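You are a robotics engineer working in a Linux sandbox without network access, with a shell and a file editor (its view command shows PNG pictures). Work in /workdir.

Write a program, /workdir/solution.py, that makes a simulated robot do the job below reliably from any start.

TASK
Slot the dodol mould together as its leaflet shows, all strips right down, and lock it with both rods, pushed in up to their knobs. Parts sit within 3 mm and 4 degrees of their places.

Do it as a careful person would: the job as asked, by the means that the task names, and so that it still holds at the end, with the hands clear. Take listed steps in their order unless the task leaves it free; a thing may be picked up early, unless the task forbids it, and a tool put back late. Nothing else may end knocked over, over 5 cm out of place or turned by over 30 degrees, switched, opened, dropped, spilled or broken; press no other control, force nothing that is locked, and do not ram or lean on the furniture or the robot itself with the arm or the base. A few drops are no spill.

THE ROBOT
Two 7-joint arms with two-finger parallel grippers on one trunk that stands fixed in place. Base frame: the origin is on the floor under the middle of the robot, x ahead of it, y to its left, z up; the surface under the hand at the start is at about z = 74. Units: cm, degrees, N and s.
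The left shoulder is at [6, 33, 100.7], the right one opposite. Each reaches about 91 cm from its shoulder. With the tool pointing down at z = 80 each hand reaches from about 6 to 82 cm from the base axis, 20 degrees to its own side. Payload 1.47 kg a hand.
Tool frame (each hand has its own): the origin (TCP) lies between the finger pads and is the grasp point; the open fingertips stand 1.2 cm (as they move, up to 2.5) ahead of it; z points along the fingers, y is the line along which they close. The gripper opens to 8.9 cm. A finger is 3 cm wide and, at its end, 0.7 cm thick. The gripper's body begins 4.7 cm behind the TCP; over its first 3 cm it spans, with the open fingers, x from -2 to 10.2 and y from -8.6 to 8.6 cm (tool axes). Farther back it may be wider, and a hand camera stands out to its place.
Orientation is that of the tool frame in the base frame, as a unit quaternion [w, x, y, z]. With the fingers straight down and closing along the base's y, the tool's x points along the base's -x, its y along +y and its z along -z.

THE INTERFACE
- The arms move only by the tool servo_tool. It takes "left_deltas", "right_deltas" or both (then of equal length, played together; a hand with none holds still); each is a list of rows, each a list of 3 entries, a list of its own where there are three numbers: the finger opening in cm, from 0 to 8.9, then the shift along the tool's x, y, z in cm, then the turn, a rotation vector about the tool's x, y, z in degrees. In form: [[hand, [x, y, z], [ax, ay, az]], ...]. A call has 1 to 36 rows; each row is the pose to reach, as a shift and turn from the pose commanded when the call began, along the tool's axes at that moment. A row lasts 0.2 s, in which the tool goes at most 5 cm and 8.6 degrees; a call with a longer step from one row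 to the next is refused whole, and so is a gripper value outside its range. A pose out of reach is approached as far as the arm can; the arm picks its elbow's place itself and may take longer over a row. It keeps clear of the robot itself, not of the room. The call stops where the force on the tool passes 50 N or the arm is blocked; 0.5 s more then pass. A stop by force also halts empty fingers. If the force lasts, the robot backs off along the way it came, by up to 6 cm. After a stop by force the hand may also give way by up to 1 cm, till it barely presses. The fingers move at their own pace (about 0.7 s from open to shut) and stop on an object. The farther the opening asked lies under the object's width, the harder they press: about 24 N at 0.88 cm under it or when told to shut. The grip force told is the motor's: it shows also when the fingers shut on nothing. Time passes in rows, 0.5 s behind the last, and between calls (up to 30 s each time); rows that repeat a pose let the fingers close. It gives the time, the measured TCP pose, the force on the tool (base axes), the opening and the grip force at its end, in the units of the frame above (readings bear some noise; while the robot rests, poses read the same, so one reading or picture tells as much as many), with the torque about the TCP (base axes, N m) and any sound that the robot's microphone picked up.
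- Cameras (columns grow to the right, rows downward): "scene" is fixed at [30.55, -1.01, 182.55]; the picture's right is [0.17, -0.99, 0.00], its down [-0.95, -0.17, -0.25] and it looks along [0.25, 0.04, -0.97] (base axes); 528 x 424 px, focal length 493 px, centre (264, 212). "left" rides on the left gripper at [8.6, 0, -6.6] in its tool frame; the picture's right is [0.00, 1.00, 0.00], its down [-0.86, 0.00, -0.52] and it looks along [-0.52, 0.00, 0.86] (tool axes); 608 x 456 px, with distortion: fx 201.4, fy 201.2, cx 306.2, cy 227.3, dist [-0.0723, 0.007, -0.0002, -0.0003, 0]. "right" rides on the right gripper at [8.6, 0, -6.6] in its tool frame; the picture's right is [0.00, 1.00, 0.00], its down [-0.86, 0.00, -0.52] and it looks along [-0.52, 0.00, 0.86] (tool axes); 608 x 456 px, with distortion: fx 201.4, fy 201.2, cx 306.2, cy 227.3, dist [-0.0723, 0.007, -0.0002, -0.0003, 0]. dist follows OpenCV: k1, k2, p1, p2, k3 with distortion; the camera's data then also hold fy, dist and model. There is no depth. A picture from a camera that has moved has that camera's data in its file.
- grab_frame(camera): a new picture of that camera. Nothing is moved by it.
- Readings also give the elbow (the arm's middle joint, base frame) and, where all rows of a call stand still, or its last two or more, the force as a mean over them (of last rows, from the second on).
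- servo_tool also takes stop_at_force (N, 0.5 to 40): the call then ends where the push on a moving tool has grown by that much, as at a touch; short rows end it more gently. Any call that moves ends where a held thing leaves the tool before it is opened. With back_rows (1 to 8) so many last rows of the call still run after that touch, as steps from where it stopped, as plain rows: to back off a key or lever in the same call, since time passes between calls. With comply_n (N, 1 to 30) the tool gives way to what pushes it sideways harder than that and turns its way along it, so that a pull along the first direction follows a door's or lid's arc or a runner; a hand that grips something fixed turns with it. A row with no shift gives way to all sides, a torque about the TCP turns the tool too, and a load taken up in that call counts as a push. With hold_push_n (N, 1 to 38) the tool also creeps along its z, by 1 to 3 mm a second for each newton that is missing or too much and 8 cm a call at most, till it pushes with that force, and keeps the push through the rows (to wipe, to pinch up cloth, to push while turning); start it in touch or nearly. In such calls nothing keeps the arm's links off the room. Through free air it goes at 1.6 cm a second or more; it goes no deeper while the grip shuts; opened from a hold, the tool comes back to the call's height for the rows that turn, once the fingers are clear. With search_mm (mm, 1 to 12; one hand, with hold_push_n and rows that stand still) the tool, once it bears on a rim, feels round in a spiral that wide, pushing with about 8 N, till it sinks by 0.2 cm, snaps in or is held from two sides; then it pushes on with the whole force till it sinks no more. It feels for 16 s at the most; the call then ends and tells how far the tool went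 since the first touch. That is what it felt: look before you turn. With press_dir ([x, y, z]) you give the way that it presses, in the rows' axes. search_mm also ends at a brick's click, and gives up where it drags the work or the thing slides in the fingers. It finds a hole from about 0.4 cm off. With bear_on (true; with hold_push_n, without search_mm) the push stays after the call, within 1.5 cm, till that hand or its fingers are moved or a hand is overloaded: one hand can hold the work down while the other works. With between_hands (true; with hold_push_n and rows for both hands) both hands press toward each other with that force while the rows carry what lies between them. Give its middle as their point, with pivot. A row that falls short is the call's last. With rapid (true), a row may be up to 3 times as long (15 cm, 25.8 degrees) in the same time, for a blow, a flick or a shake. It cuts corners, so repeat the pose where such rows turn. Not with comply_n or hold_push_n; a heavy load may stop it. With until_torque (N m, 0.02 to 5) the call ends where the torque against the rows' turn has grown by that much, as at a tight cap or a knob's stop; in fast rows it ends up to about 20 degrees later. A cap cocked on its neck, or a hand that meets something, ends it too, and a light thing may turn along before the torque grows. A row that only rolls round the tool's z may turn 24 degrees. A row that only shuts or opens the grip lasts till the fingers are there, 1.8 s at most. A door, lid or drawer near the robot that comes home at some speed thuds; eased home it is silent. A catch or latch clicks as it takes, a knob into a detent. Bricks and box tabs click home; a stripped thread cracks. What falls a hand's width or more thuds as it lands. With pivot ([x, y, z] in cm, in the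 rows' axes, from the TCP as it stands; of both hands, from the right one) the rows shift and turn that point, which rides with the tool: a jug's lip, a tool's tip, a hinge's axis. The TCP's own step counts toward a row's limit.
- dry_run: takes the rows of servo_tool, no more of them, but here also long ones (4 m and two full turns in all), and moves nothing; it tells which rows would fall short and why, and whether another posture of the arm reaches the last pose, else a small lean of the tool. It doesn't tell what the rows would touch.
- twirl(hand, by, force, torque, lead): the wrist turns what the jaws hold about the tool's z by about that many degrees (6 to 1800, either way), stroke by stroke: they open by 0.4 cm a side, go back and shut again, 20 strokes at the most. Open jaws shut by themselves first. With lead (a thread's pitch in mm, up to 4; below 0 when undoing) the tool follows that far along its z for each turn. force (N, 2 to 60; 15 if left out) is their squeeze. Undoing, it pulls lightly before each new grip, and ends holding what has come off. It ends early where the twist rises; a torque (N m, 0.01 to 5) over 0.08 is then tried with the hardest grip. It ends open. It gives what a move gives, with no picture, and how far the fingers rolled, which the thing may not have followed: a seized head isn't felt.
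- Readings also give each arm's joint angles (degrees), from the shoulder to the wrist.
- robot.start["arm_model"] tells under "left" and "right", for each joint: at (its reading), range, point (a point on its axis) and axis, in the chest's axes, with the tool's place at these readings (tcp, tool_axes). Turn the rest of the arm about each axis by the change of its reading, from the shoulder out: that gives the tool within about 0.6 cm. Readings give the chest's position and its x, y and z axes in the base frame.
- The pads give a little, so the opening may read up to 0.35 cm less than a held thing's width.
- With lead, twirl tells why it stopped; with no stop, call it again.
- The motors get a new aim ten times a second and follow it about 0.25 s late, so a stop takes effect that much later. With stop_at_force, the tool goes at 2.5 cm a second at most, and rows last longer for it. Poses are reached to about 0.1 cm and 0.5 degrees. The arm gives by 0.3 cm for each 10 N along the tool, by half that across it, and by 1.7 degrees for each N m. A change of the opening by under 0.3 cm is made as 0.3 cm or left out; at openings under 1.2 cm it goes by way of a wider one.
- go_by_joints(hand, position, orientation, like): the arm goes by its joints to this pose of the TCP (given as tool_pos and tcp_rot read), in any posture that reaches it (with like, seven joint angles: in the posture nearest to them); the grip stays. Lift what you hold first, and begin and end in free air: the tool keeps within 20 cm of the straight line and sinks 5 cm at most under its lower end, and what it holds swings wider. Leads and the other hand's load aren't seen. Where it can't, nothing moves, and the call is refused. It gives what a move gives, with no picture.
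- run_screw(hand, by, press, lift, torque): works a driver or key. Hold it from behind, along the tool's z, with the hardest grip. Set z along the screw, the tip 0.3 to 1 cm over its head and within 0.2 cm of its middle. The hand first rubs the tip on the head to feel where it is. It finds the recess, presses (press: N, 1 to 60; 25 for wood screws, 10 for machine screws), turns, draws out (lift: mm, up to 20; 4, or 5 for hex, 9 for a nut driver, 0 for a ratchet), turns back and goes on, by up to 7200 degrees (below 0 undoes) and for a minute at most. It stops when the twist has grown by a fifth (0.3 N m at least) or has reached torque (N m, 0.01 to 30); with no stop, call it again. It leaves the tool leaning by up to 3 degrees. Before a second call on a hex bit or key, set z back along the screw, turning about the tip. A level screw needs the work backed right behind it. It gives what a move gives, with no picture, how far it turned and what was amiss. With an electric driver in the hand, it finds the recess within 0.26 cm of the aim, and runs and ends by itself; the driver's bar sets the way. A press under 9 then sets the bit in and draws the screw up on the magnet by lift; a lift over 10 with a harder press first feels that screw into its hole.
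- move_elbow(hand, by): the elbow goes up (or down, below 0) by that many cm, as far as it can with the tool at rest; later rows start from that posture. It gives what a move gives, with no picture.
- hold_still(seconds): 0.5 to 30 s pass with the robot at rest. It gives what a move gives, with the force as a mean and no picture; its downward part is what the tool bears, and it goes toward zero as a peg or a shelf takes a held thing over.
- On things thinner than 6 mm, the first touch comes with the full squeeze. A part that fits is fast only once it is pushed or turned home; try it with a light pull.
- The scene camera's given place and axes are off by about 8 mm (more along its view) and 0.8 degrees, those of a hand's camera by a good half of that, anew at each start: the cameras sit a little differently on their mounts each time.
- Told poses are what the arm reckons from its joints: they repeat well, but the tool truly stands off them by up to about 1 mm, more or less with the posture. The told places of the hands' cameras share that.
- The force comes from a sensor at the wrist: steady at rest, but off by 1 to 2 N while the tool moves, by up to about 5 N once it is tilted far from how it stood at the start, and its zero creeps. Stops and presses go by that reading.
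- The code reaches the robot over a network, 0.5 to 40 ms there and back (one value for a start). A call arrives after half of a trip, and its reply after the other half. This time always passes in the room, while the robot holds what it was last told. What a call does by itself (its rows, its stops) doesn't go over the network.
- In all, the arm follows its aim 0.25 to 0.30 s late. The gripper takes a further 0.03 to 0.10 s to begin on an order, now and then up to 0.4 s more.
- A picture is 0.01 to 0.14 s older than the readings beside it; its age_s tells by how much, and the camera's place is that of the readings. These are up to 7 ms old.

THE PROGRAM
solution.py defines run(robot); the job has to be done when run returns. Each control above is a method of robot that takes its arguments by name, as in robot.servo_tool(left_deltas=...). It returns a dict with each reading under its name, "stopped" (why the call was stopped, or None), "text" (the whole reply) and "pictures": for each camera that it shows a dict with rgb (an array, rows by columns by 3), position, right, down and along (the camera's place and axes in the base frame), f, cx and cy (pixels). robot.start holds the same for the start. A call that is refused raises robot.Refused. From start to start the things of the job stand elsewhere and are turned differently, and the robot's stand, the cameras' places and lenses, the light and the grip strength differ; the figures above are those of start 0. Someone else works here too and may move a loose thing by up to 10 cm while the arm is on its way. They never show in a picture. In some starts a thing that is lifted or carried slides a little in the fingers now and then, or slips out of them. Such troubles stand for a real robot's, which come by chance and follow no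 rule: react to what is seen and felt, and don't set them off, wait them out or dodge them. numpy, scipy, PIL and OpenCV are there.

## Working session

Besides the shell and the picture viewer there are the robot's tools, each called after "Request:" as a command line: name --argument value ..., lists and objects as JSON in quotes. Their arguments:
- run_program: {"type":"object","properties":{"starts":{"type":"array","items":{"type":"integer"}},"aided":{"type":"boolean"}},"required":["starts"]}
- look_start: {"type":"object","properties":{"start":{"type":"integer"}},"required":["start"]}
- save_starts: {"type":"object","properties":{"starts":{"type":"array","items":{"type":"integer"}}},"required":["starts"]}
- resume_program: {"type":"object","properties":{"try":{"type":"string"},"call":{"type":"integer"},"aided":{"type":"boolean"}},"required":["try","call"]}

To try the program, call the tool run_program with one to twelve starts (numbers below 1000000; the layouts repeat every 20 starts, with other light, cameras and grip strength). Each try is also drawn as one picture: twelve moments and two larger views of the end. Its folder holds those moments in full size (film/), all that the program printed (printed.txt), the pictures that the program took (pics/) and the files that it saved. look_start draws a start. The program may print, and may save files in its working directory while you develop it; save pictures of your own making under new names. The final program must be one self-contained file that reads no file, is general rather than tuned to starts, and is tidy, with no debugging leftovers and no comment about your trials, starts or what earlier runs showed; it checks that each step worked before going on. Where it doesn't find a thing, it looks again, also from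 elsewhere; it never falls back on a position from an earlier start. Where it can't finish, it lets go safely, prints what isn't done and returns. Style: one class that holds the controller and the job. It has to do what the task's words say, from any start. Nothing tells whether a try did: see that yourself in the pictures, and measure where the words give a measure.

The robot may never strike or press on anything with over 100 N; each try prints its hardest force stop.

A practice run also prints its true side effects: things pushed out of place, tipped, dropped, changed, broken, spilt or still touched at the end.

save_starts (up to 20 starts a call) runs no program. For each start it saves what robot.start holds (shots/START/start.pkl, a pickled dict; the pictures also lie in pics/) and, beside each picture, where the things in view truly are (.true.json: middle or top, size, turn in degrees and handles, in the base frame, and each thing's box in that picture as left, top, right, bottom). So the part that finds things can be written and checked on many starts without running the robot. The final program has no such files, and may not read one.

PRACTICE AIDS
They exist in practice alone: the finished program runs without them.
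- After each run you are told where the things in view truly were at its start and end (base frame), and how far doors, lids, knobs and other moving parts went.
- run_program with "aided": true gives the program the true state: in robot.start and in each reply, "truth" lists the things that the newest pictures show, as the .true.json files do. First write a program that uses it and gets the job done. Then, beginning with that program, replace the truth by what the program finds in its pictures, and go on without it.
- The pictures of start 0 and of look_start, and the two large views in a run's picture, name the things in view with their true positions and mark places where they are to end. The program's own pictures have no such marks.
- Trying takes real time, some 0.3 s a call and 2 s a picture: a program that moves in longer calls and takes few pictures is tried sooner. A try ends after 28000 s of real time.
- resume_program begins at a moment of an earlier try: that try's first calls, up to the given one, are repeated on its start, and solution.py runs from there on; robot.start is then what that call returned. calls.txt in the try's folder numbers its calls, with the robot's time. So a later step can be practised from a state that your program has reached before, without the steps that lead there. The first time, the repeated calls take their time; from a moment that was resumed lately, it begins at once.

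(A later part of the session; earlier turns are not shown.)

View /workdir/tmp/a.png

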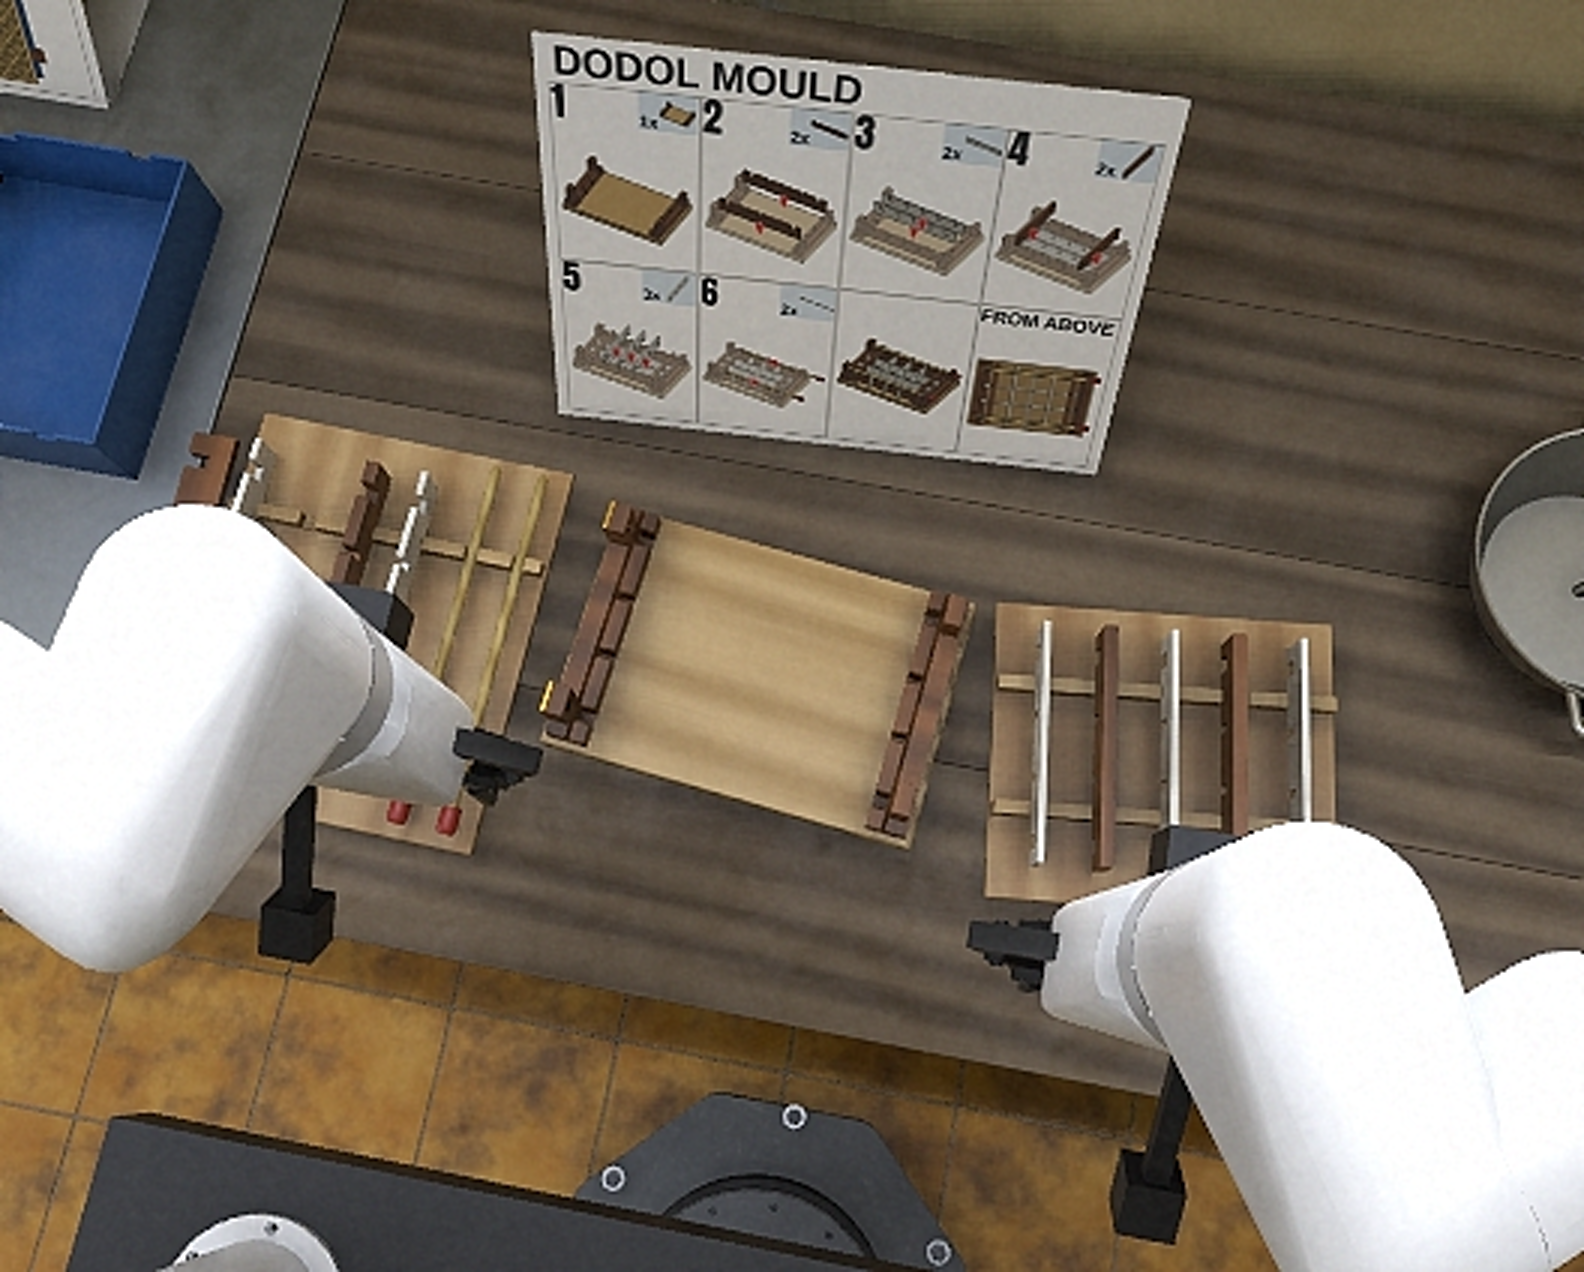

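View /workdir/tmp/b.png

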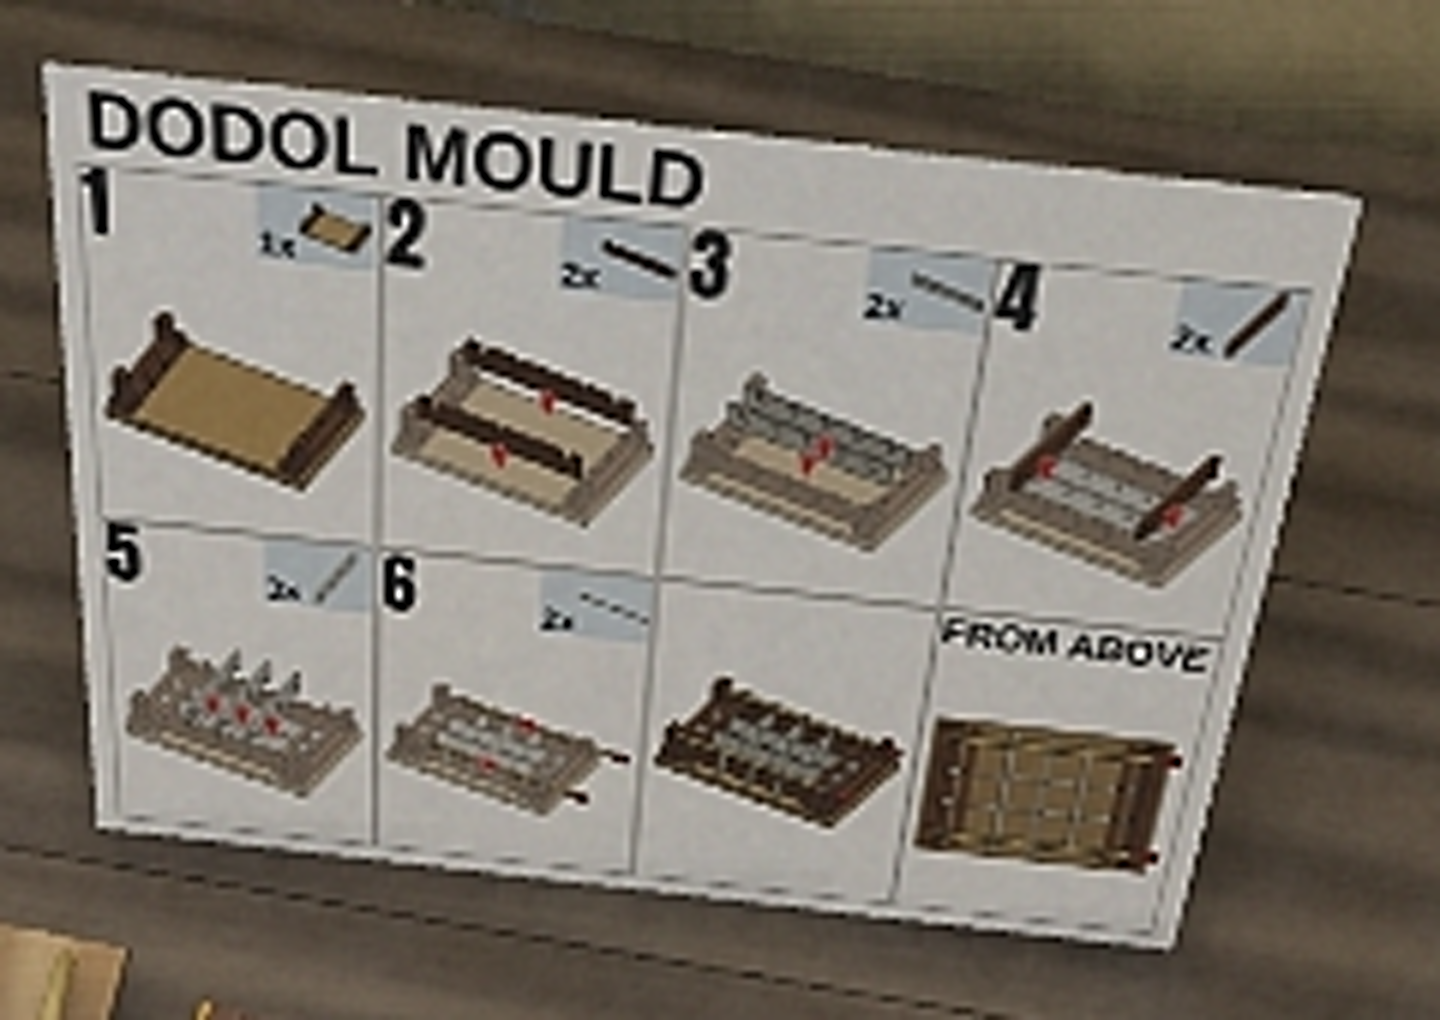

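View /workdir/tmp/c.png

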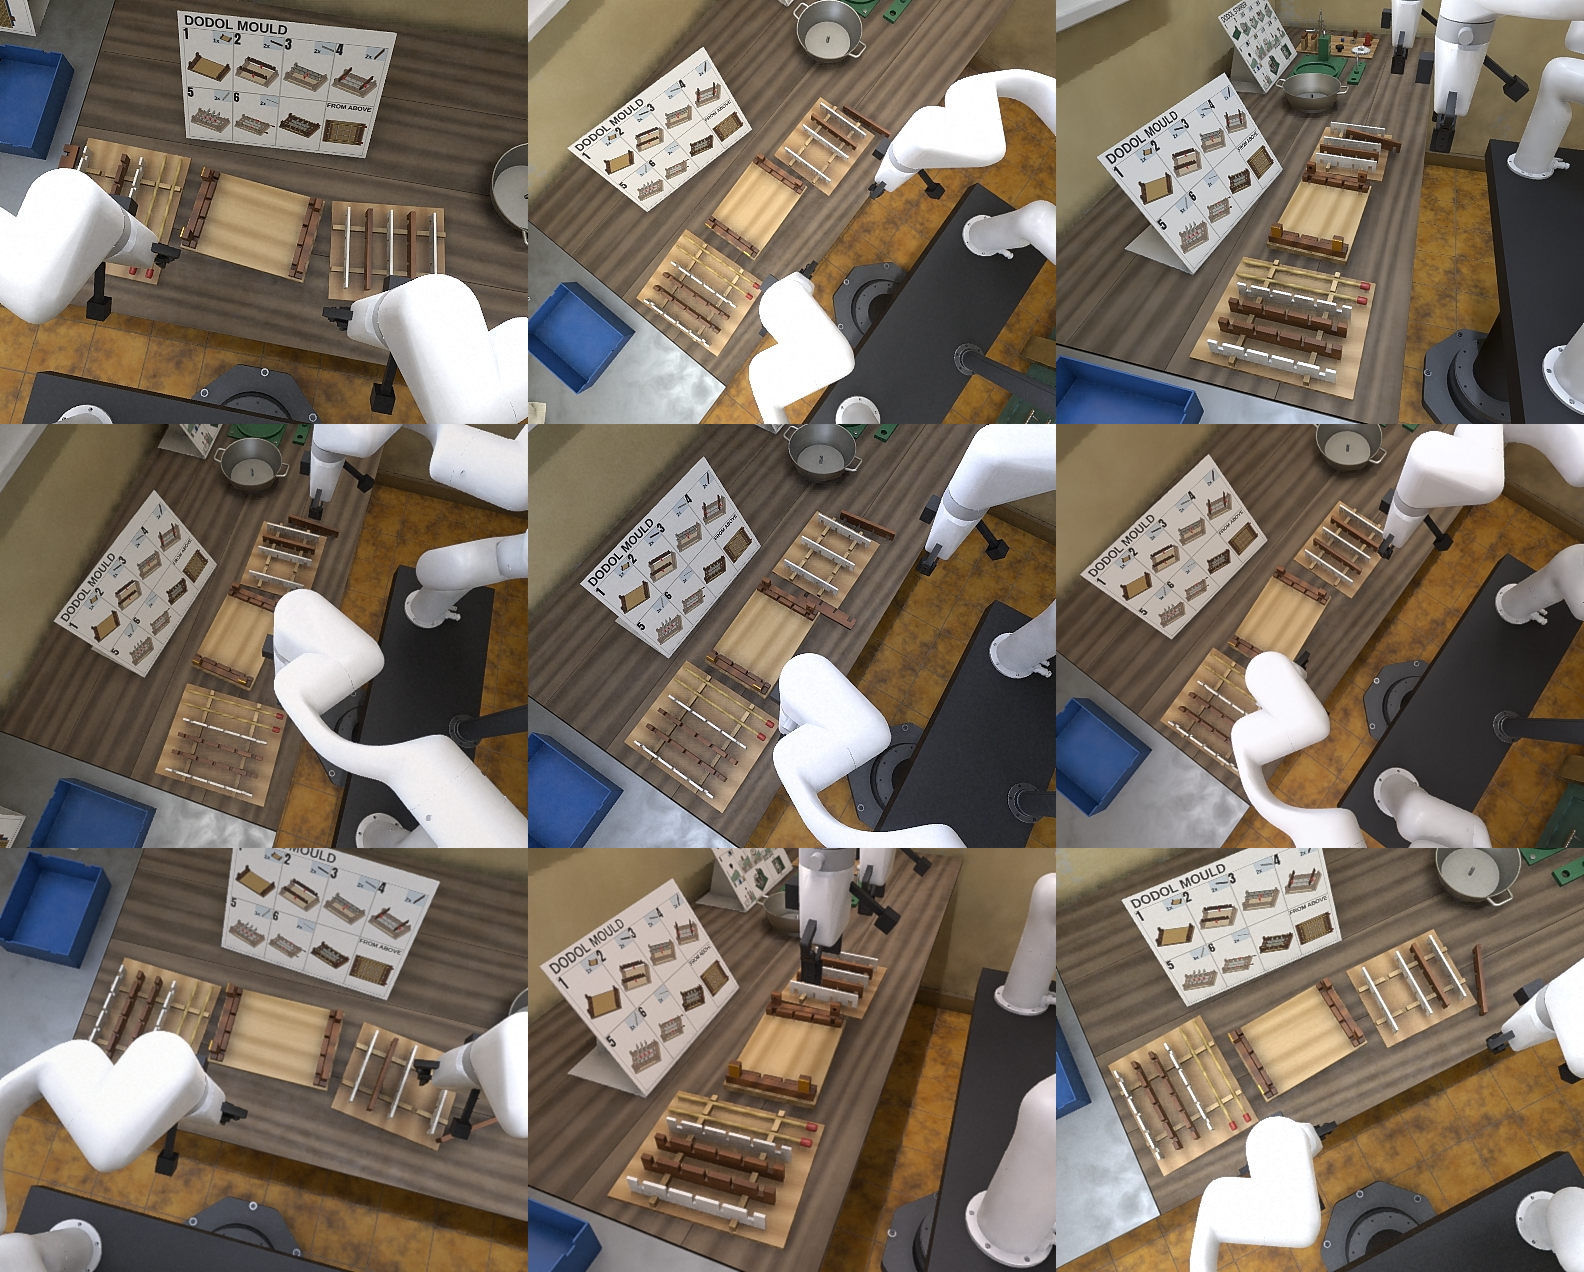

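View /workdir/tmp/d.png

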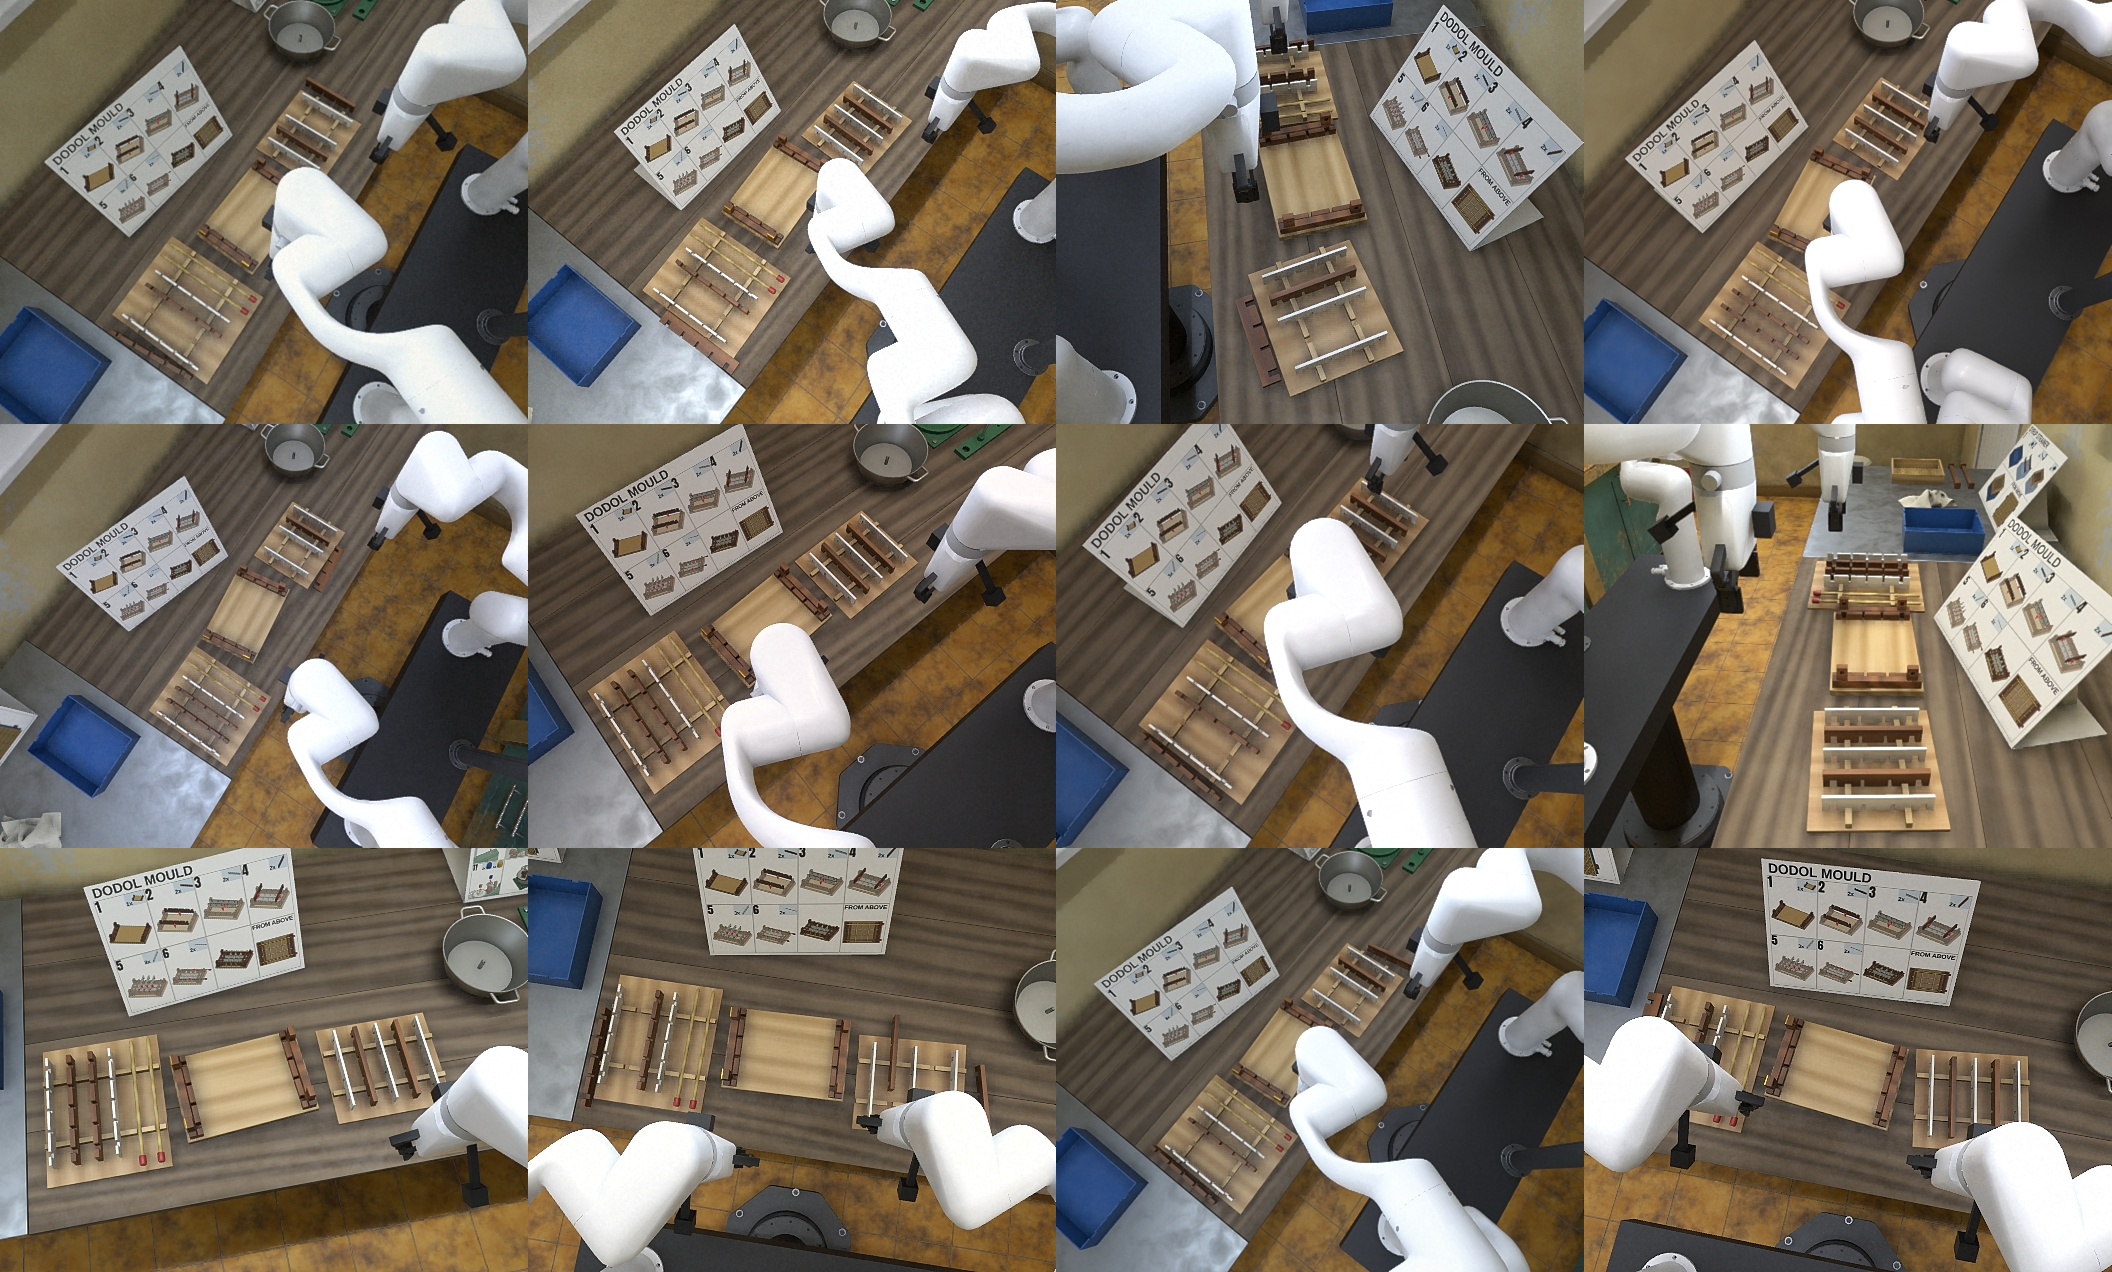

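Request:
look_start --start 5

```text
time_s: 0.0
left_tool_pos: [44.64, 28.47, 98.86]
left_tcp_rot: [0.0, 0.0, 1.0, 0.0]
left_wrist_force: [0.0, 0.0, 0.0]
left_wrist_torque: [0.0, 0.0, 0.0]
left_finger_gap: 8.88
left_gripper_force: 0.1
left_joint angles: [75.9, -34.7, -57.6, 128.4, -29.9, 74.2, -147.4]
left_elbow: [6.8, 47.99, 126.4]
right_tool_pos: [44.3, -13.43, 103.74]
right_tcp_rot: [0.0, 0.0, 1.0, 0.0]
right_wrist_force: [0.0, 0.0, 0.0]
right_wrist_torque: [0.0, 0.0, 0.0]
right_finger_gap: 8.88
right_gripper_force: 0.0
right_joint angles: [55.0, -10.6, -25.6, 115.5, -4.7, 74.1, -148.9]
right_elbow: [7.41, -34.89, 130.42]
chest position: [-0.0, -0.0, 100.71]
chest axes: [[1.0, 0.0, 0.0], [0.0, 1.0, 0.0], [0.0, 0.0, 1.0]]
pictures: runs/002_start5/pics/000_scene.png, runs/002_start5/pics/000_right.png, runs/002_start5/pics/000_left.png
```

View /workdir/runs/002_start5/pics/000_left.png

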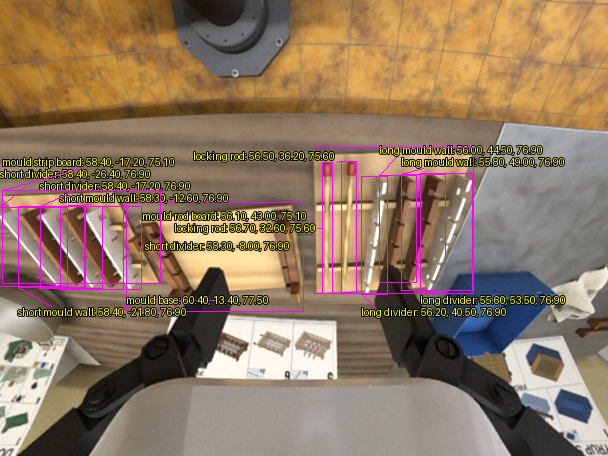

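```bash
cd /workdir; ls -R runs; python3 - <<'E'
import pickle,numpy as np
for i in range(20):
    d=pickle.load(open(f'shots/{i}/start.pkl','rb'))
    p=d['pictures']
    print(i,d['left_tool_pos'],d['right_tool_pos'],p['scene']['position'],p['scene']['f'],p['scene']['rgb'].shape,p['left']['f'],p['left']['rgb'].shape,p['left']['dist'],p['right']['f'],p['right']['cx'], d['chest position'])
E
```

```text
runs:
002_start5

runs/002_start5:
pics

runs/002_start5/pics:
000_left.json
000_left.png
000_right.json
000_right.png
000_scene.json
000_scene.png
0 [40.36, 22.61, 107.26] [36.12, -15.09, 109.1] [ 30.55  -1.01 182.55] 492.9 (424, 528, 3) 201.4 (456, 608, 3) [-0.0723  0.007  -0.0002 -0.0003  0.    ] 201.4 306.2 [0.01, 0.01, 100.68]
1 [43.58, 15.54, 107.05] [42.04, -19.29, 104.37] [ 45.46  11.84 183.37] 353.1 (424, 528, 3) 201.4 (456, 608, 3) [-0.0723  0.007  -0.0002 -0.0003  0.    ] 201.4 306.2 [0.01, -0.01, 100.69]
2 [36.75, 13.54, 108.04] [47.1, -28.28, 102.84] [ 41.9   77.17 143.08] 403.0 (424, 528, 3) 201.4 (456, 608, 3) [-0.0723  0.007  -0.0002 -0.0003  0.    ] 201.4 306.2 [0.01, 0.02, 100.68]
3 [38.59, 6.77, 107.38] [44.04, -37.01, 104.99] [ 36.27  26.05 177.33] 369.2 (424, 528, 3) 201.4 (456, 608, 3) [-0.0723  0.007  -0.0002 -0.0003  0.    ] 201.4 306.2 [0.01, -0.01, 100.69]
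4 [43.61, 15.57, 102.62] [38.26, -26.08, 107.58] [ 39.28  26.87 178.07] 406.1 (424, 528, 3) 201.4 (456, 608, 3) [-0.0723  0.007  -0.0002 -0.0003  0.    ] 201.4 306.2 [0.02, 0.01, 100.69]
5 [44.64, 28.47, 98.86] [44.3, -13.43, 103.74] [ 36.45  28.21 179.18] 358.3 (424, 528, 3) 201.4 (456, 608, 3) [-0.0723  0.007  -0.0002 -0.0003  0.    ] 201.4 306.2 [-0.0, -0.0, 100.71]
6 [37.77, 10.49, 108.65] [54.31, -30.43, 98.75] [ 28.51  -3.51 184.36] 491.8 (424, 528, 3) 201.4 (456, 608, 3) [-0.0723  0.007  -0.0002 -0.0003  0.    ] 201.4 306.2 [-0.01, 0.01, 100.7]
7 [42.79, 17.72, 104.81] [43.13, -16.71, 100.75] [ 23.11  80.39 142.47] 479.0 (424, 528, 3) 201.4 (456, 608, 3) [-0.0723  0.007  -0.0002 -0.0003  0.    ] 201.4 306.2 [-0.01, -0.01, 100.7]
8 [45.38, 9.37, 101.5] [45.09, -34.45, 106.12] [ 43.33   4.87 184.26] 464.5 (424, 528, 3) 201.4 (456, 608, 3) [-0.0723  0.007  -0.0002 -0.0003  0.    ] 201.4 306.2 [-0.0, -0.01, 100.72]
9 [42.68, 18.08, 106.41] [37.26, -12.17, 106.82] [ 38.08  37.29 180.36] 392.4 (424, 528, 3) 201.4 (456, 608, 3) [-0.0723  0.007  -0.0002 -0.0003  0.    ] 201.4 306.2 [-0.01, 0.0, 100.71]
10 [44.49, 12.59, 102.61] [39.82, -23.61, 104.13] [ 27.55  46.54 209.52] 526.7 (424, 528, 3) 201.4 (456, 608, 3) [-0.0723  0.007  -0.0002 -0.0003  0.    ] 201.4 306.2 [-0.0, -0.0, 100.69]
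11 [45.88, 25.38, 101.67] [37.01, -12.7, 108.79] [ 39.57 -56.69 163.74] 496.3 (424, 528, 3) 201.4 (456, 608, 3) [-0.0723  0.007  -0.0002 -0.0003  0.    ] 201.4 306.2 [0.01, 0.01, 100.7]
12 [38.48, 25.71, 108.5] [38.14, -8.91, 108.01] [ 24.32  48.69 209.97] 519.7 (424, 528, 3) 201.4 (456, 608, 3) [-0.0723  0.007  -0.0002 -0.0003  0.    ] 201.4 306.2 [0.03, 0.0, 100.7]
13 [44.64, 12.2, 102.55] [47.26, -32.79, 104.94] [ 50.27  18.28 180.76] 331.1 (424, 528, 3) 201.4 (456, 608, 3) [-0.0723  0.007  -0.0002 -0.0003  0.    ] 201.4 306.2 [0.01, -0.01, 100.71]
14 [42.51, 18.31, 102.56] [42.01, -19.49, 101.47] [ 30.92  26.1  175.82] 425.3 (424, 528, 3) 201.4 (456, 608, 3) [-0.0723  0.007  -0.0002 -0.0003  0.    ] 201.4 306.2 [-0.03, 0.02, 100.7]
15 [38.72, 5.95, 109.31] [48.92, -30.82, 101.92] [ 25.72  24.42 179.11] 453.4 (424, 528, 3) 201.4 (456, 608, 3) [-0.0723  0.007  -0.0002 -0.0003  0.    ] 201.4 306.2 [0.01, -0.0, 100.71]
16 [49.58, 19.78, 99.33] [39.75, -23.71, 106.97] [ 58.8  -79.5  140.23] 471.0 (424, 528, 3) 201.4 (456, 608, 3) [-0.0723  0.007  -0.0002 -0.0003  0.    ] 201.4 306.2 [-0.0, 0.02, 100.66]
17 [34.81, 60.81, 108.82] [42.79, -17.73, 105.32] [ 25.37  12.1  187.74] 569.2 (424, 528, 3) 201.4 (456, 608, 3) [-0.0723  0.007  -0.0002 -0.0003  0.    ] 201.4 306.2 [-0.0, 0.0, 100.69]
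18 [35.57, 16.35, 109.05] [43.93, -14.36, 103.6] [ 38.56   3.31 186.71] 487.7 (424, 528, 3) 201.4 (456, 608, 3) [-0.0723  0.007  -0.0002 -0.0003  0.    ] 201.4 306.2 [0.01, -0.01, 100.71]
19 [41.2, 21.14, 101.94] [37.31, -11.88, 106.97] [ 30.75  35.96 180.36] 380.2 (424, 528, 3) 201.4 (456, 608, 3) [-0.0723  0.007  -0.0002 -0.0003  0.    ] 201.4 306.2 [0.0, 0.0, 100.7]
```

```bash
cd /workdir; cat > lib0.py <<'E'
import numpy as np, cv2, pickle
from scipy.spatial.transform import Rotation as Rot
np.set_printoptions(precision=2,suppress=True,linewidth=160)
DOWN=np.diag([-1.,1,-1])
def Rz(d): return Rot.from_euler('z',d,degrees=True).as_matrix()
def Ry(d): return Rot.from_euler('y',d,degrees=True).as_matrix()
def Rx(d): return Rot.from_euler('x',d,degrees=True).as_matrix()
class C:
    def __init__(s,robot):
        s.r=robot; s.last=robot.start; s.gap={'left':8.9,'right':8.9}; s.n=0; s.truth=robot.start.get('truth')
    def pose(s,h):
        q=s.last[h+'_tcp_rot']
        return np.array(s.last[h+'_tool_pos'],float),Rot.from_quat([q[1],q[2],q[3],q[0]]).as_matrix()
    def move(s,h,p=None,R=None,gap=None,step=4.0,hold=1,**kw):
        while True:
            p0,R0=s.pose(h)
            if p is None: p=p0
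            if R is None: R=R0
            if gap is not None: s.gap[h]=gap
            d=R0.T@(np.array(p)-p0); w=Rot.from_matrix(R0.T@R).as_rotvec(degrees=True)
            n=max(1,int(np.ceil(max(np.linalg.norm(d)/step,np.linalg.norm(w)/7.5))))
            m=min(n,34)
            rows=[[s.gap[h],list(d*k/n),list(w*k/n)] for k in range(1,m+1)]
            rows+=[rows[-1]]*hold
            s.last=s.r.servo_tool(**{h+'_deltas':rows},**kw)
            if m==n or s.last['stopped']: break
        p1,R1=s.pose(h)
        print('move',h,np.array(p),'err',p1-p,Rot.from_matrix(R1@R.T).as_rotvec(degrees=True),s.last['stopped'],'F',s.last[h+'_wrist_force'],'gap',s.last[h+'_finger_gap'],'J',s.last[h+'_joint angles'])
        return s.last
    def snap(s,h,name=None):
        r=s.r.grab_frame(camera=h)
        pic=r['pictures'][h]
        if 'truth' in r: s.truth=r['truth']
        s.n+=1
        pickle.dump(dict(pic=pic,last={k:v for k,v in s.last.items() if k!='pictures'},truth=r.get('truth')),open(f'v{s.n:02d}_{name or h}.pkl','wb'))
        return pic
E
cat > body.py <<'E'
def run(robot):
    c=C(robot)
    print(robot.start['truth'])
    B=np.array([60.4,13.4,74.])
    r=c.move('right',[40,-35,105],DOWN)
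    print(r['text']); print(r.keys(), r['pictures'].keys())
    c.move('left',[60,13.4,100],DOWN); c.snap('left')
    c.move('left',[58,13.4,88],DOWN); c.snap('left')
    c.move('left',[58,24,85],DOWN); c.snap('left')
    c.move('left',[58,3,85],DOWN); c.snap('left')
    c.move('left',[55,43,90],DOWN); c.snap('left')
    c.move('left',[55,43,84],DOWN); c.snap('left')
    # leaflet
    c.move('left',[55,13.4,95],DOWN); 
    c.move('left',[68,13.4,92],Ry(-30)@DOWN); c.snap('left')
    c.move('left',[55,13.4,95],DOWN); 
    # from the left side
    c.move('left',[60,30,90],Rz(-90)@DOWN); c.snap('left')
    c.move('left',[60,30,84],Rz(-90)@DOWN); c.snap('left')
    c.move('left',[60,8,85],Rz(-90)@DOWN); c.snap('left')
    c.move('left',[56,56,85],Rz(-90)@DOWN); c.snap('left')
    c.move('left',[56,56,88],Rz(-90)@Ry(-25)@DOWN); c.snap('left')
    c.move('left',[60,32,85],Rz(-90)@Ry(-30)@DOWN); c.snap('left')
    c.move('left',[45,45,100],DOWN)
    c.move('right',[58,-17,90],DOWN); c.snap('right')
    c.move('right',[58,-30,85],Rz(90)@DOWN); c.snap('right')
    c.move('right',[58,-30,85],Rz(90)@Ry(-30)@DOWN); c.snap('right')
    c.move('right',[60,-3,85],Rz(90)@DOWN); c.snap('right')
    c.move('right',[60,18,85],Rz(90)@DOWN); c.snap('right')
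    c.move('right',[60,-4,85],Rz(90)@Ry(-30)@DOWN); c.snap('right')
E
cat lib0.py body.py > solution.py
```

```text
(no output)
```

Request:
run_program --starts '[5]' --aided true

```text
start 5: the program ran to its end; ended at 37 s after 42 calls; force stops 0; side effects: none; picture: runs/003_start5/film.png
truly, at the start (base frame, cm): mould base middle [60.4, 13.4, 77.5], turned -84.0 degrees; long divider middle [55.6, 53.5, 76.9], turned 3.0 degrees; long mould wall middle [55.8, 49.0, 76.9], turned 3.0 degrees; long mould wall middle [56.0, 44.5, 76.9], turned 3.0 degrees; long divider middle [56.2, 40.5, 76.9], turned 3.0 degrees; short divider middle [58.3, -8.0, 76.9], turned 0.0 degrees; short mould wall middle [58.3, -12.6, 76.9], turned 0.0 degrees; short divider middle [58.4, -17.2, 76.9], turned 0.0 degrees; short mould wall middle [58.4, -21.8, 76.9], turned 0.0 degrees; short divider middle [58.4, -26.4, 76.9], turned 0.0 degrees; locking rod middle [56.5, 36.2, 75.6], turned -177.0 degrees; locking rod middle [56.7, 32.6, 75.6], turned -177.0 degrees; mould rod board middle [56.1, 43.0, 75.1], turned -87.0 degrees; mould strip board middle [58.4, -17.2, 75.1], turned -90.0 degrees
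truly, at the end (base frame, cm): mould base middle [60.4, 13.4, 77.5], turned -84.0 degrees; long divider middle [55.6, 53.5, 76.9], turned 3.0 degrees; long mould wall middle [55.8, 49.0, 76.9], turned 3.0 degrees; long mould wall middle [56.0, 44.5, 76.9], turned 3.0 degrees; long divider middle [56.2, 40.5, 76.9], turned 3.0 degrees; short divider middle [58.3, -8.0, 76.9], turned 0.0 degrees; short mould wall middle [58.3, -12.6, 76.9], turned 0.0 degrees; short divider middle [58.4, -17.2, 76.9], turned 0.0 degrees; short mould wall middle [58.4, -21.8, 76.9], turned 0.0 degrees; short divider middle [58.4, -26.4, 76.9], turned 0.0 degrees; locking rod middle [56.5, 36.2, 75.6], turned -177.0 degrees; locking rod middle [56.7, 32.6, 75.6], turned -177.0 degrees; mould strip board middle [58.4, -17.2, 75.1], turned -90.0 degrees; mould rod board middle [56.1, 43.0, 75.1], turned -87.0 degrees; stirrer pan middle [78.0, -46.5, 77.6], turned -90.0 degrees
, -37.4, -110.5, 117.2, -43.1, 56.6, -162.0]
move left [55.  13.4 95. ] err [ 0.    0.01 -0.08] [ 0.    0.11 -0.11] None F [0.0, 0.1, -0.2] gap 8.88 J [140.3, -31.3, -105.8, 103.5, -32.0, 70.3, -136.2]
move left [68.  13.4 92. ] err [-0.09  0.    0.11] [ 0.11 -0.27  0.03] None F [1.0, 0.5, 0.8] gap 8.88 J [151.3, -34.3, -123.5, 104.2, -63.7, 40.3, -118.9]
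move left [55.  13.4 95. ] err [ 0.07 -0.02  0.01] [-0.11 -0.11  0.11] None F [-0.2, 0.0, -0.3] gap 8.88 J [140.2, -31.3, -105.6, 103.5, -32.2, 70.3, -135.9]
move left [60 30 90] err [-2.08 -7.08  2.09] [-0.08  0.25 38.92] None F [0.3, 0.1, -0.1] gap 8.88 J [132.8, -87.5, -68.6, 101.1, -82.8, 110.4, -175.4]
move left [60 30 84] err [-2.09 -7.08  8.  ] [-0.    0.17 38.41] None F [0.1, 0.0, -0.3] gap 8.88 J [135.5, -93.8, -63.5, 101.0, -88.4, 116.8, -175.5]
move left [60  8 85] err [-2.09 14.95  6.87] [ 0.08  0.08 38.41] None F [0.3, -0.2, -0.1] gap 8.88 J [135.5, -93.8, -63.7, 101.1, -88.5, 116.7, -175.5]
move left [56 56 85] err [  1.91 -33.05   6.88] [ 0.08  0.25 38.41] None F [0.2, -0.2, -0.1] gap 8.88 J [135.5, -93.8, -63.6, 101.1, -88.5, 116.7, -175.5]
move left [56 56 88] err [  1.91 -33.05   3.88] [24.13  8.62 37.74] None F [0.2, -0.2, -0.1] gap 8.88 J [135.5, -93.8, -63.6, 101.1, -88.5, 116.7, -175.5]
move left [60 32 85] err [-2.09 -9.05  6.88] [28.94 10.29 37.45] None F [0.2, -0.1, 0.0] gap 8.88 J [135.5, -93.8, -63.6, 101.1, -88.5, 116.7, -175.5]
move left [ 45  45 100] err [-0.11 -0.04  0.02] [-0.11  0.11  0.34] None F [0.3, 0.2, 0.1] gap 8.88 J [101.2, -95.7, -48.3, 116.9, -73.9, 129.5, -137.8]
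move right [ 58 -17  90] err [0.02 0.   0.  ] [0. 0. 0.] None F [-0.3, 0.2, 0.5] gap 8.88 J [50.5, 21.8, -37.7, 105.1, 15.5, 58.3, -173.5]
move right [ 58 -30  85] err [0.13 5.58 2.43] [  0.66  -0.17 -40.1 ] None F [-0.3, 0.9, 0.5] gap 8.88 J [-49.8, 95.9, 110.7, 105.3, -90.4, 110.8, -175.5]
move right [ 58 -30  85] err [0.02 5.76 2.22] [-28.76  10.45 -39.01] None F [-0.3, 0.0, 0.8] gap 8.88 J [-49.4, 95.5, 110.3, 105.1, -90.2, 111.0, -175.4]
move right [60 -3 85] err [ -2.06 -21.11   2.25] [  0.     0.   -39.84] None F [0.4, -0.1, 0.4] gap 8.88 J [-49.3, 95.5, 110.3, 105.2, -90.1, 111.0, -175.3]
move right [60 18 85] err [ -1.97 -40.13   2.08] [  0.     0.   -38.05] None F [0.0, 0.6, 0.4] gap 8.88 J [-46.4, 96.0, 110.5, 104.2, -90.9, 111.3, -175.4]
move right [60 -4 85] err [ -1.98 -18.05   2.05] [-28.88   9.96 -37.16] None F [0.1, 0.4, 0.3] gap 8.88 J [-46.4, 96.0, 110.4, 104.3, -90.9, 111.2, -175.4]
```

```bash
cd /workdir; ls runs/003_start5 runs/003_start5/pics | head -80; head -c 5000 runs/003_start5/printed.txt | tail -c 3200; head -20 runs/003_start5/calls.txt
```

```text
runs/003_start5:
calls.txt
film
film.png
pics
printed.txt
solution.py
v01_left.pkl
v02_left.pkl
v03_left.pkl
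v04_left.pkl
v05_left.pkl
v06_left.pkl
v07_left.pkl
v08_left.pkl
v09_left.pkl
v10_left.pkl
v11_left.pkl
v12_left.pkl
v13_left.pkl
v14_right.pkl
v15_right.pkl
v16_right.pkl
v17_right.pkl
v18_right.pkl
v19_right.pkl

runs/003_start5/pics:
000_left.json
000_left.png
000_right.json
000_right.png
000_scene.json
000_scene.png
003_left.json
003_left.png
006_left.json
006_left.png
008_left.json
008_left.png
010_left.json
010_left.png
013_left.json
013_left.png
015_left.json
015_left.png
019_left.json
019_left.png
022_left.json
022_left.png
024_left.json
024_left.png
027_left.json
027_left.png
029_left.json
029_left.png
031_left.json
031_left.png
033_left.json
033_left.png
037_right.json
037_right.png
039_right.json
039_right.png
041_right.json
041_right.png
043_right.json
043_right.png
045_right.json
045_right.png
048_right.json
048_right.png
: [58.4, -17.2, 75.1], 'size': [25.0, 22.0, 2.2], 'yaw': -90.0, 'tilt': 0, 'foot_top_z': [74.0, 76.2]}]
move right [ 40 -35 105] err [-0.01 -0.03 -0.03] [0.11 0.   0.  ] None F [0.0, 0.4, 0.6] gap 8.88 J [41.7, -34.4, -34.2, 128.3, -18.6, 81.7, -164.8]
time_s: 2.0
left_tool_pos: [44.64, 28.47, 98.86]
left_tcp_rot: [0.0, 0.0, 1.0, 0.0]
left_wrist_force: [0.3, -0.1, -0.1]
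left_wrist_torque: [0.01, 0.06, 0.02]
left_finger_gap: 8.88
left_gripper_force: 0.0
left_joint angles: [75.9, -34.7, -57.6, 128.4, -29.9, 74.2, -147.4]
left_elbow: [6.8, 47.99, 126.4]
right_tool_pos: [39.99, -35.03, 104.97]
right_tcp_rot: [0.0, 0.0, 1.0, 0.001]
right_wrist_force: [0.0, 0.4, 0.6]
right_wrist_torque: [-0.05, 0.0, -0.01]
right_finger_gap: 8.88
right_gripper_force: 0.0
right_joint angles: [41.7, -34.4, -34.2, 128.3, -18.6, 81.7, -164.8]
right_elbow: [-1.7, -43.8, 127.29]
right joints allow a turn about the tool's z of: [360.0, -70.0]
chest position: [-0.0, -0.0, 100.71]
chest axes: [[1.0, -0.0001, 0.0], [0.0001, 1.0, 0.0], [0.0, 0.0, 1.0]]
dict_keys(['stopped', 'text', 'time_s', 'left_tool_pos', 'left_tcp_rot', 'left_wrist_force', 'left_wrist_torque', 'left_finger_gap', 'left_gripper_force', 'left_joint angles', 'left_elbow', 'right_tool_pos', 'right_tcp_rot', 'right_wrist_force', 'right_wrist_torque', 'right_finger_gap', 'right_gripper_force', 'right_joint angles', 'right_elbow', "right joints allow a turn about the tool's z of", 'chest position', 'chest axes', 'truth', 'pictures']) dict_keys([])
move left [ 60.   13.4 100. ] err [0.01 0.01 0.04] [0.   0.   0.11] None F [0.4, -0.1, -0.2] gap 8.88 J [153.0, -34.5, -114.8, 84.6, -31.4, 80.9, -140.7]
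move left [58.  13.4 88. ] err [-0.06 -0.02 -0.08] [0. 0. 0.] None F [0.2, 0.2, -0.1] gap 8.88 J [150.7, -36.9, -119.1, 102.1, -36.1, 63.0, -135.8]
move left [58 24 85] err [0.06 0.04 0.02] [0.   0.   0.11] None F [-0.1, 0.0, 0.0] gap 8.88 J [136.0, -35.1, -118.6, 110.7, -37.1, 56.9, -145.2]
move left [58  3 85] err [-0.03  0.    0.  ] [0.   0.   0.11] None F [0.0, 0.1, 0.2] gap 8.88 J [169.1, -46.1, -125.0, 90.8, -40.6, 65.0, -126.2]
move left [55 43 90] err [0.17 0.02 0.09] [ 0.    0.   -0.11] None F [0.1, -0.2, 0.0] gap 8.88 J [101.5, -32.6, -103.4, 113.8, -36.1, 63.0, -166.1]
move left [55 43 84] err [-0.01 -0.02 -0.02] [ 0.    0.11 -0.11] None F [0.2, 0.1, -0.5] gap 8.88 J [106.0, -37.4, -110.5, 117.2, -43.1, 56.6, -162.0]
move left [55.  13.4 95. ] err [ 0.    0.01 -0.08] [ 0.    0.11 -0.11] None F [0.0, 0.1, -0.2] gap 8.88 J [140.3, -31.3, -105.8, 103.5, -32.0, 70.3, -136.2]
move left [68.  13.4 92. ] err [-0.09  0.    0.11] [ 0.11 -0.27  0.03] None F [1.0, 0.5, 0.8] gap 8.88 J [151.3, -34.3, -123.5, 104.2, -63.7, 40.3, -118.9]
move left [55.  13.4 95. ] err [ 0.07 -0.02  0.01] [-0.11 -0.11  0.11] None F [-0.2, 0.0, -0.3] gap 8.88 J [140.2, -31.3, -105.6, 103.5, -32.2, 70.3, -135.9]
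move left [60 30 90] err [-2.08 -7.08  2.09] [-0.08  0.25 38.92] None F [0.3, 0.1, -0.1] gap 8.88 J [132.8, -87.5, -68.6, 101.1, -82.8, 110.4, -175.4]
move left [60 30 84] err [-2.09 -7.08  8.  ] [-0.    0.17 38.41] None F [0.1, 0.0, -0.3] gap 8.88 J [135.5, -93.8, -63.5, 101.0, -88.4, 116.8, -175.5]
move left [60  8 85] err [-2.09 141 2.0 s servo_tool
2 4.0 s servo_tool
3 4.0 s grab_frame
4 5.7 s servo_tool
5 5.7 s grab_frame
6 7.1 s servo_tool
7 7.2 s grab_frame
8 9.3 s servo_tool
9 9.3 s grab_frame
10 12.5 s servo_tool
11 12.5 s grab_frame
12 13.8 s servo_tool
13 13.8 s grab_frame
14 16.4 s servo_tool
15 18.2 s servo_tool
16 18.2 s grab_frame
17 20.0 s servo_tool
18 22.2 s servo_tool
19 22.3 s grab_frame
20 23.1 s servo_tool
```

```bash
cd /workdir; cat > show.py <<'E'
import sys,cv2,numpy as np
# show.py out cols scale x0,y0,x1,y1 files...
out,cols,sc,crop=sys.argv[1],int(sys.argv[2]),float(sys.argv[3]),sys.argv[4]
ims=[]
for f in sys.argv[5:]:
    im=cv2.imread(f)
    if crop!='-':
        x0,y0,x1,y1=map(int,crop.split(',')); im=im[y0:y1,x0:x1]
    im=cv2.resize(im,None,fx=sc,fy=sc,interpolation=cv2.INTER_CUBIC if sc>1 else cv2.INTER_AREA)
    cv2.putText(im,f.split('/')[-1][:-4],(3,14),0,0.5,(0,255,0),1)
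    ims.append(im)
H=max(i.shape[0] for i in ims);W=max(i.shape[1] for i in ims)
ims=[cv2.copyMakeBorder(i,0,H-i.shape[0],0,W-i.shape[1],0) for i in ims]
while len(ims)%cols: ims.append(ims[0]*0)
cv2.imwrite(out,np.vstack([np.hstack(ims[i:i+cols]) for i in range(0,len(ims),cols)]))
E
P=runs/003_start5/pics; python3 show.py tmp/a.png 2 1.4 0,0,608,400 $P/006_left.png $P/008_left.png $P/013_left.png $P/015_left.png; python3 show.py tmp/b.png 1 2.5 0,0,608,400 $P/019_left.png
```

```text
(no output)
```

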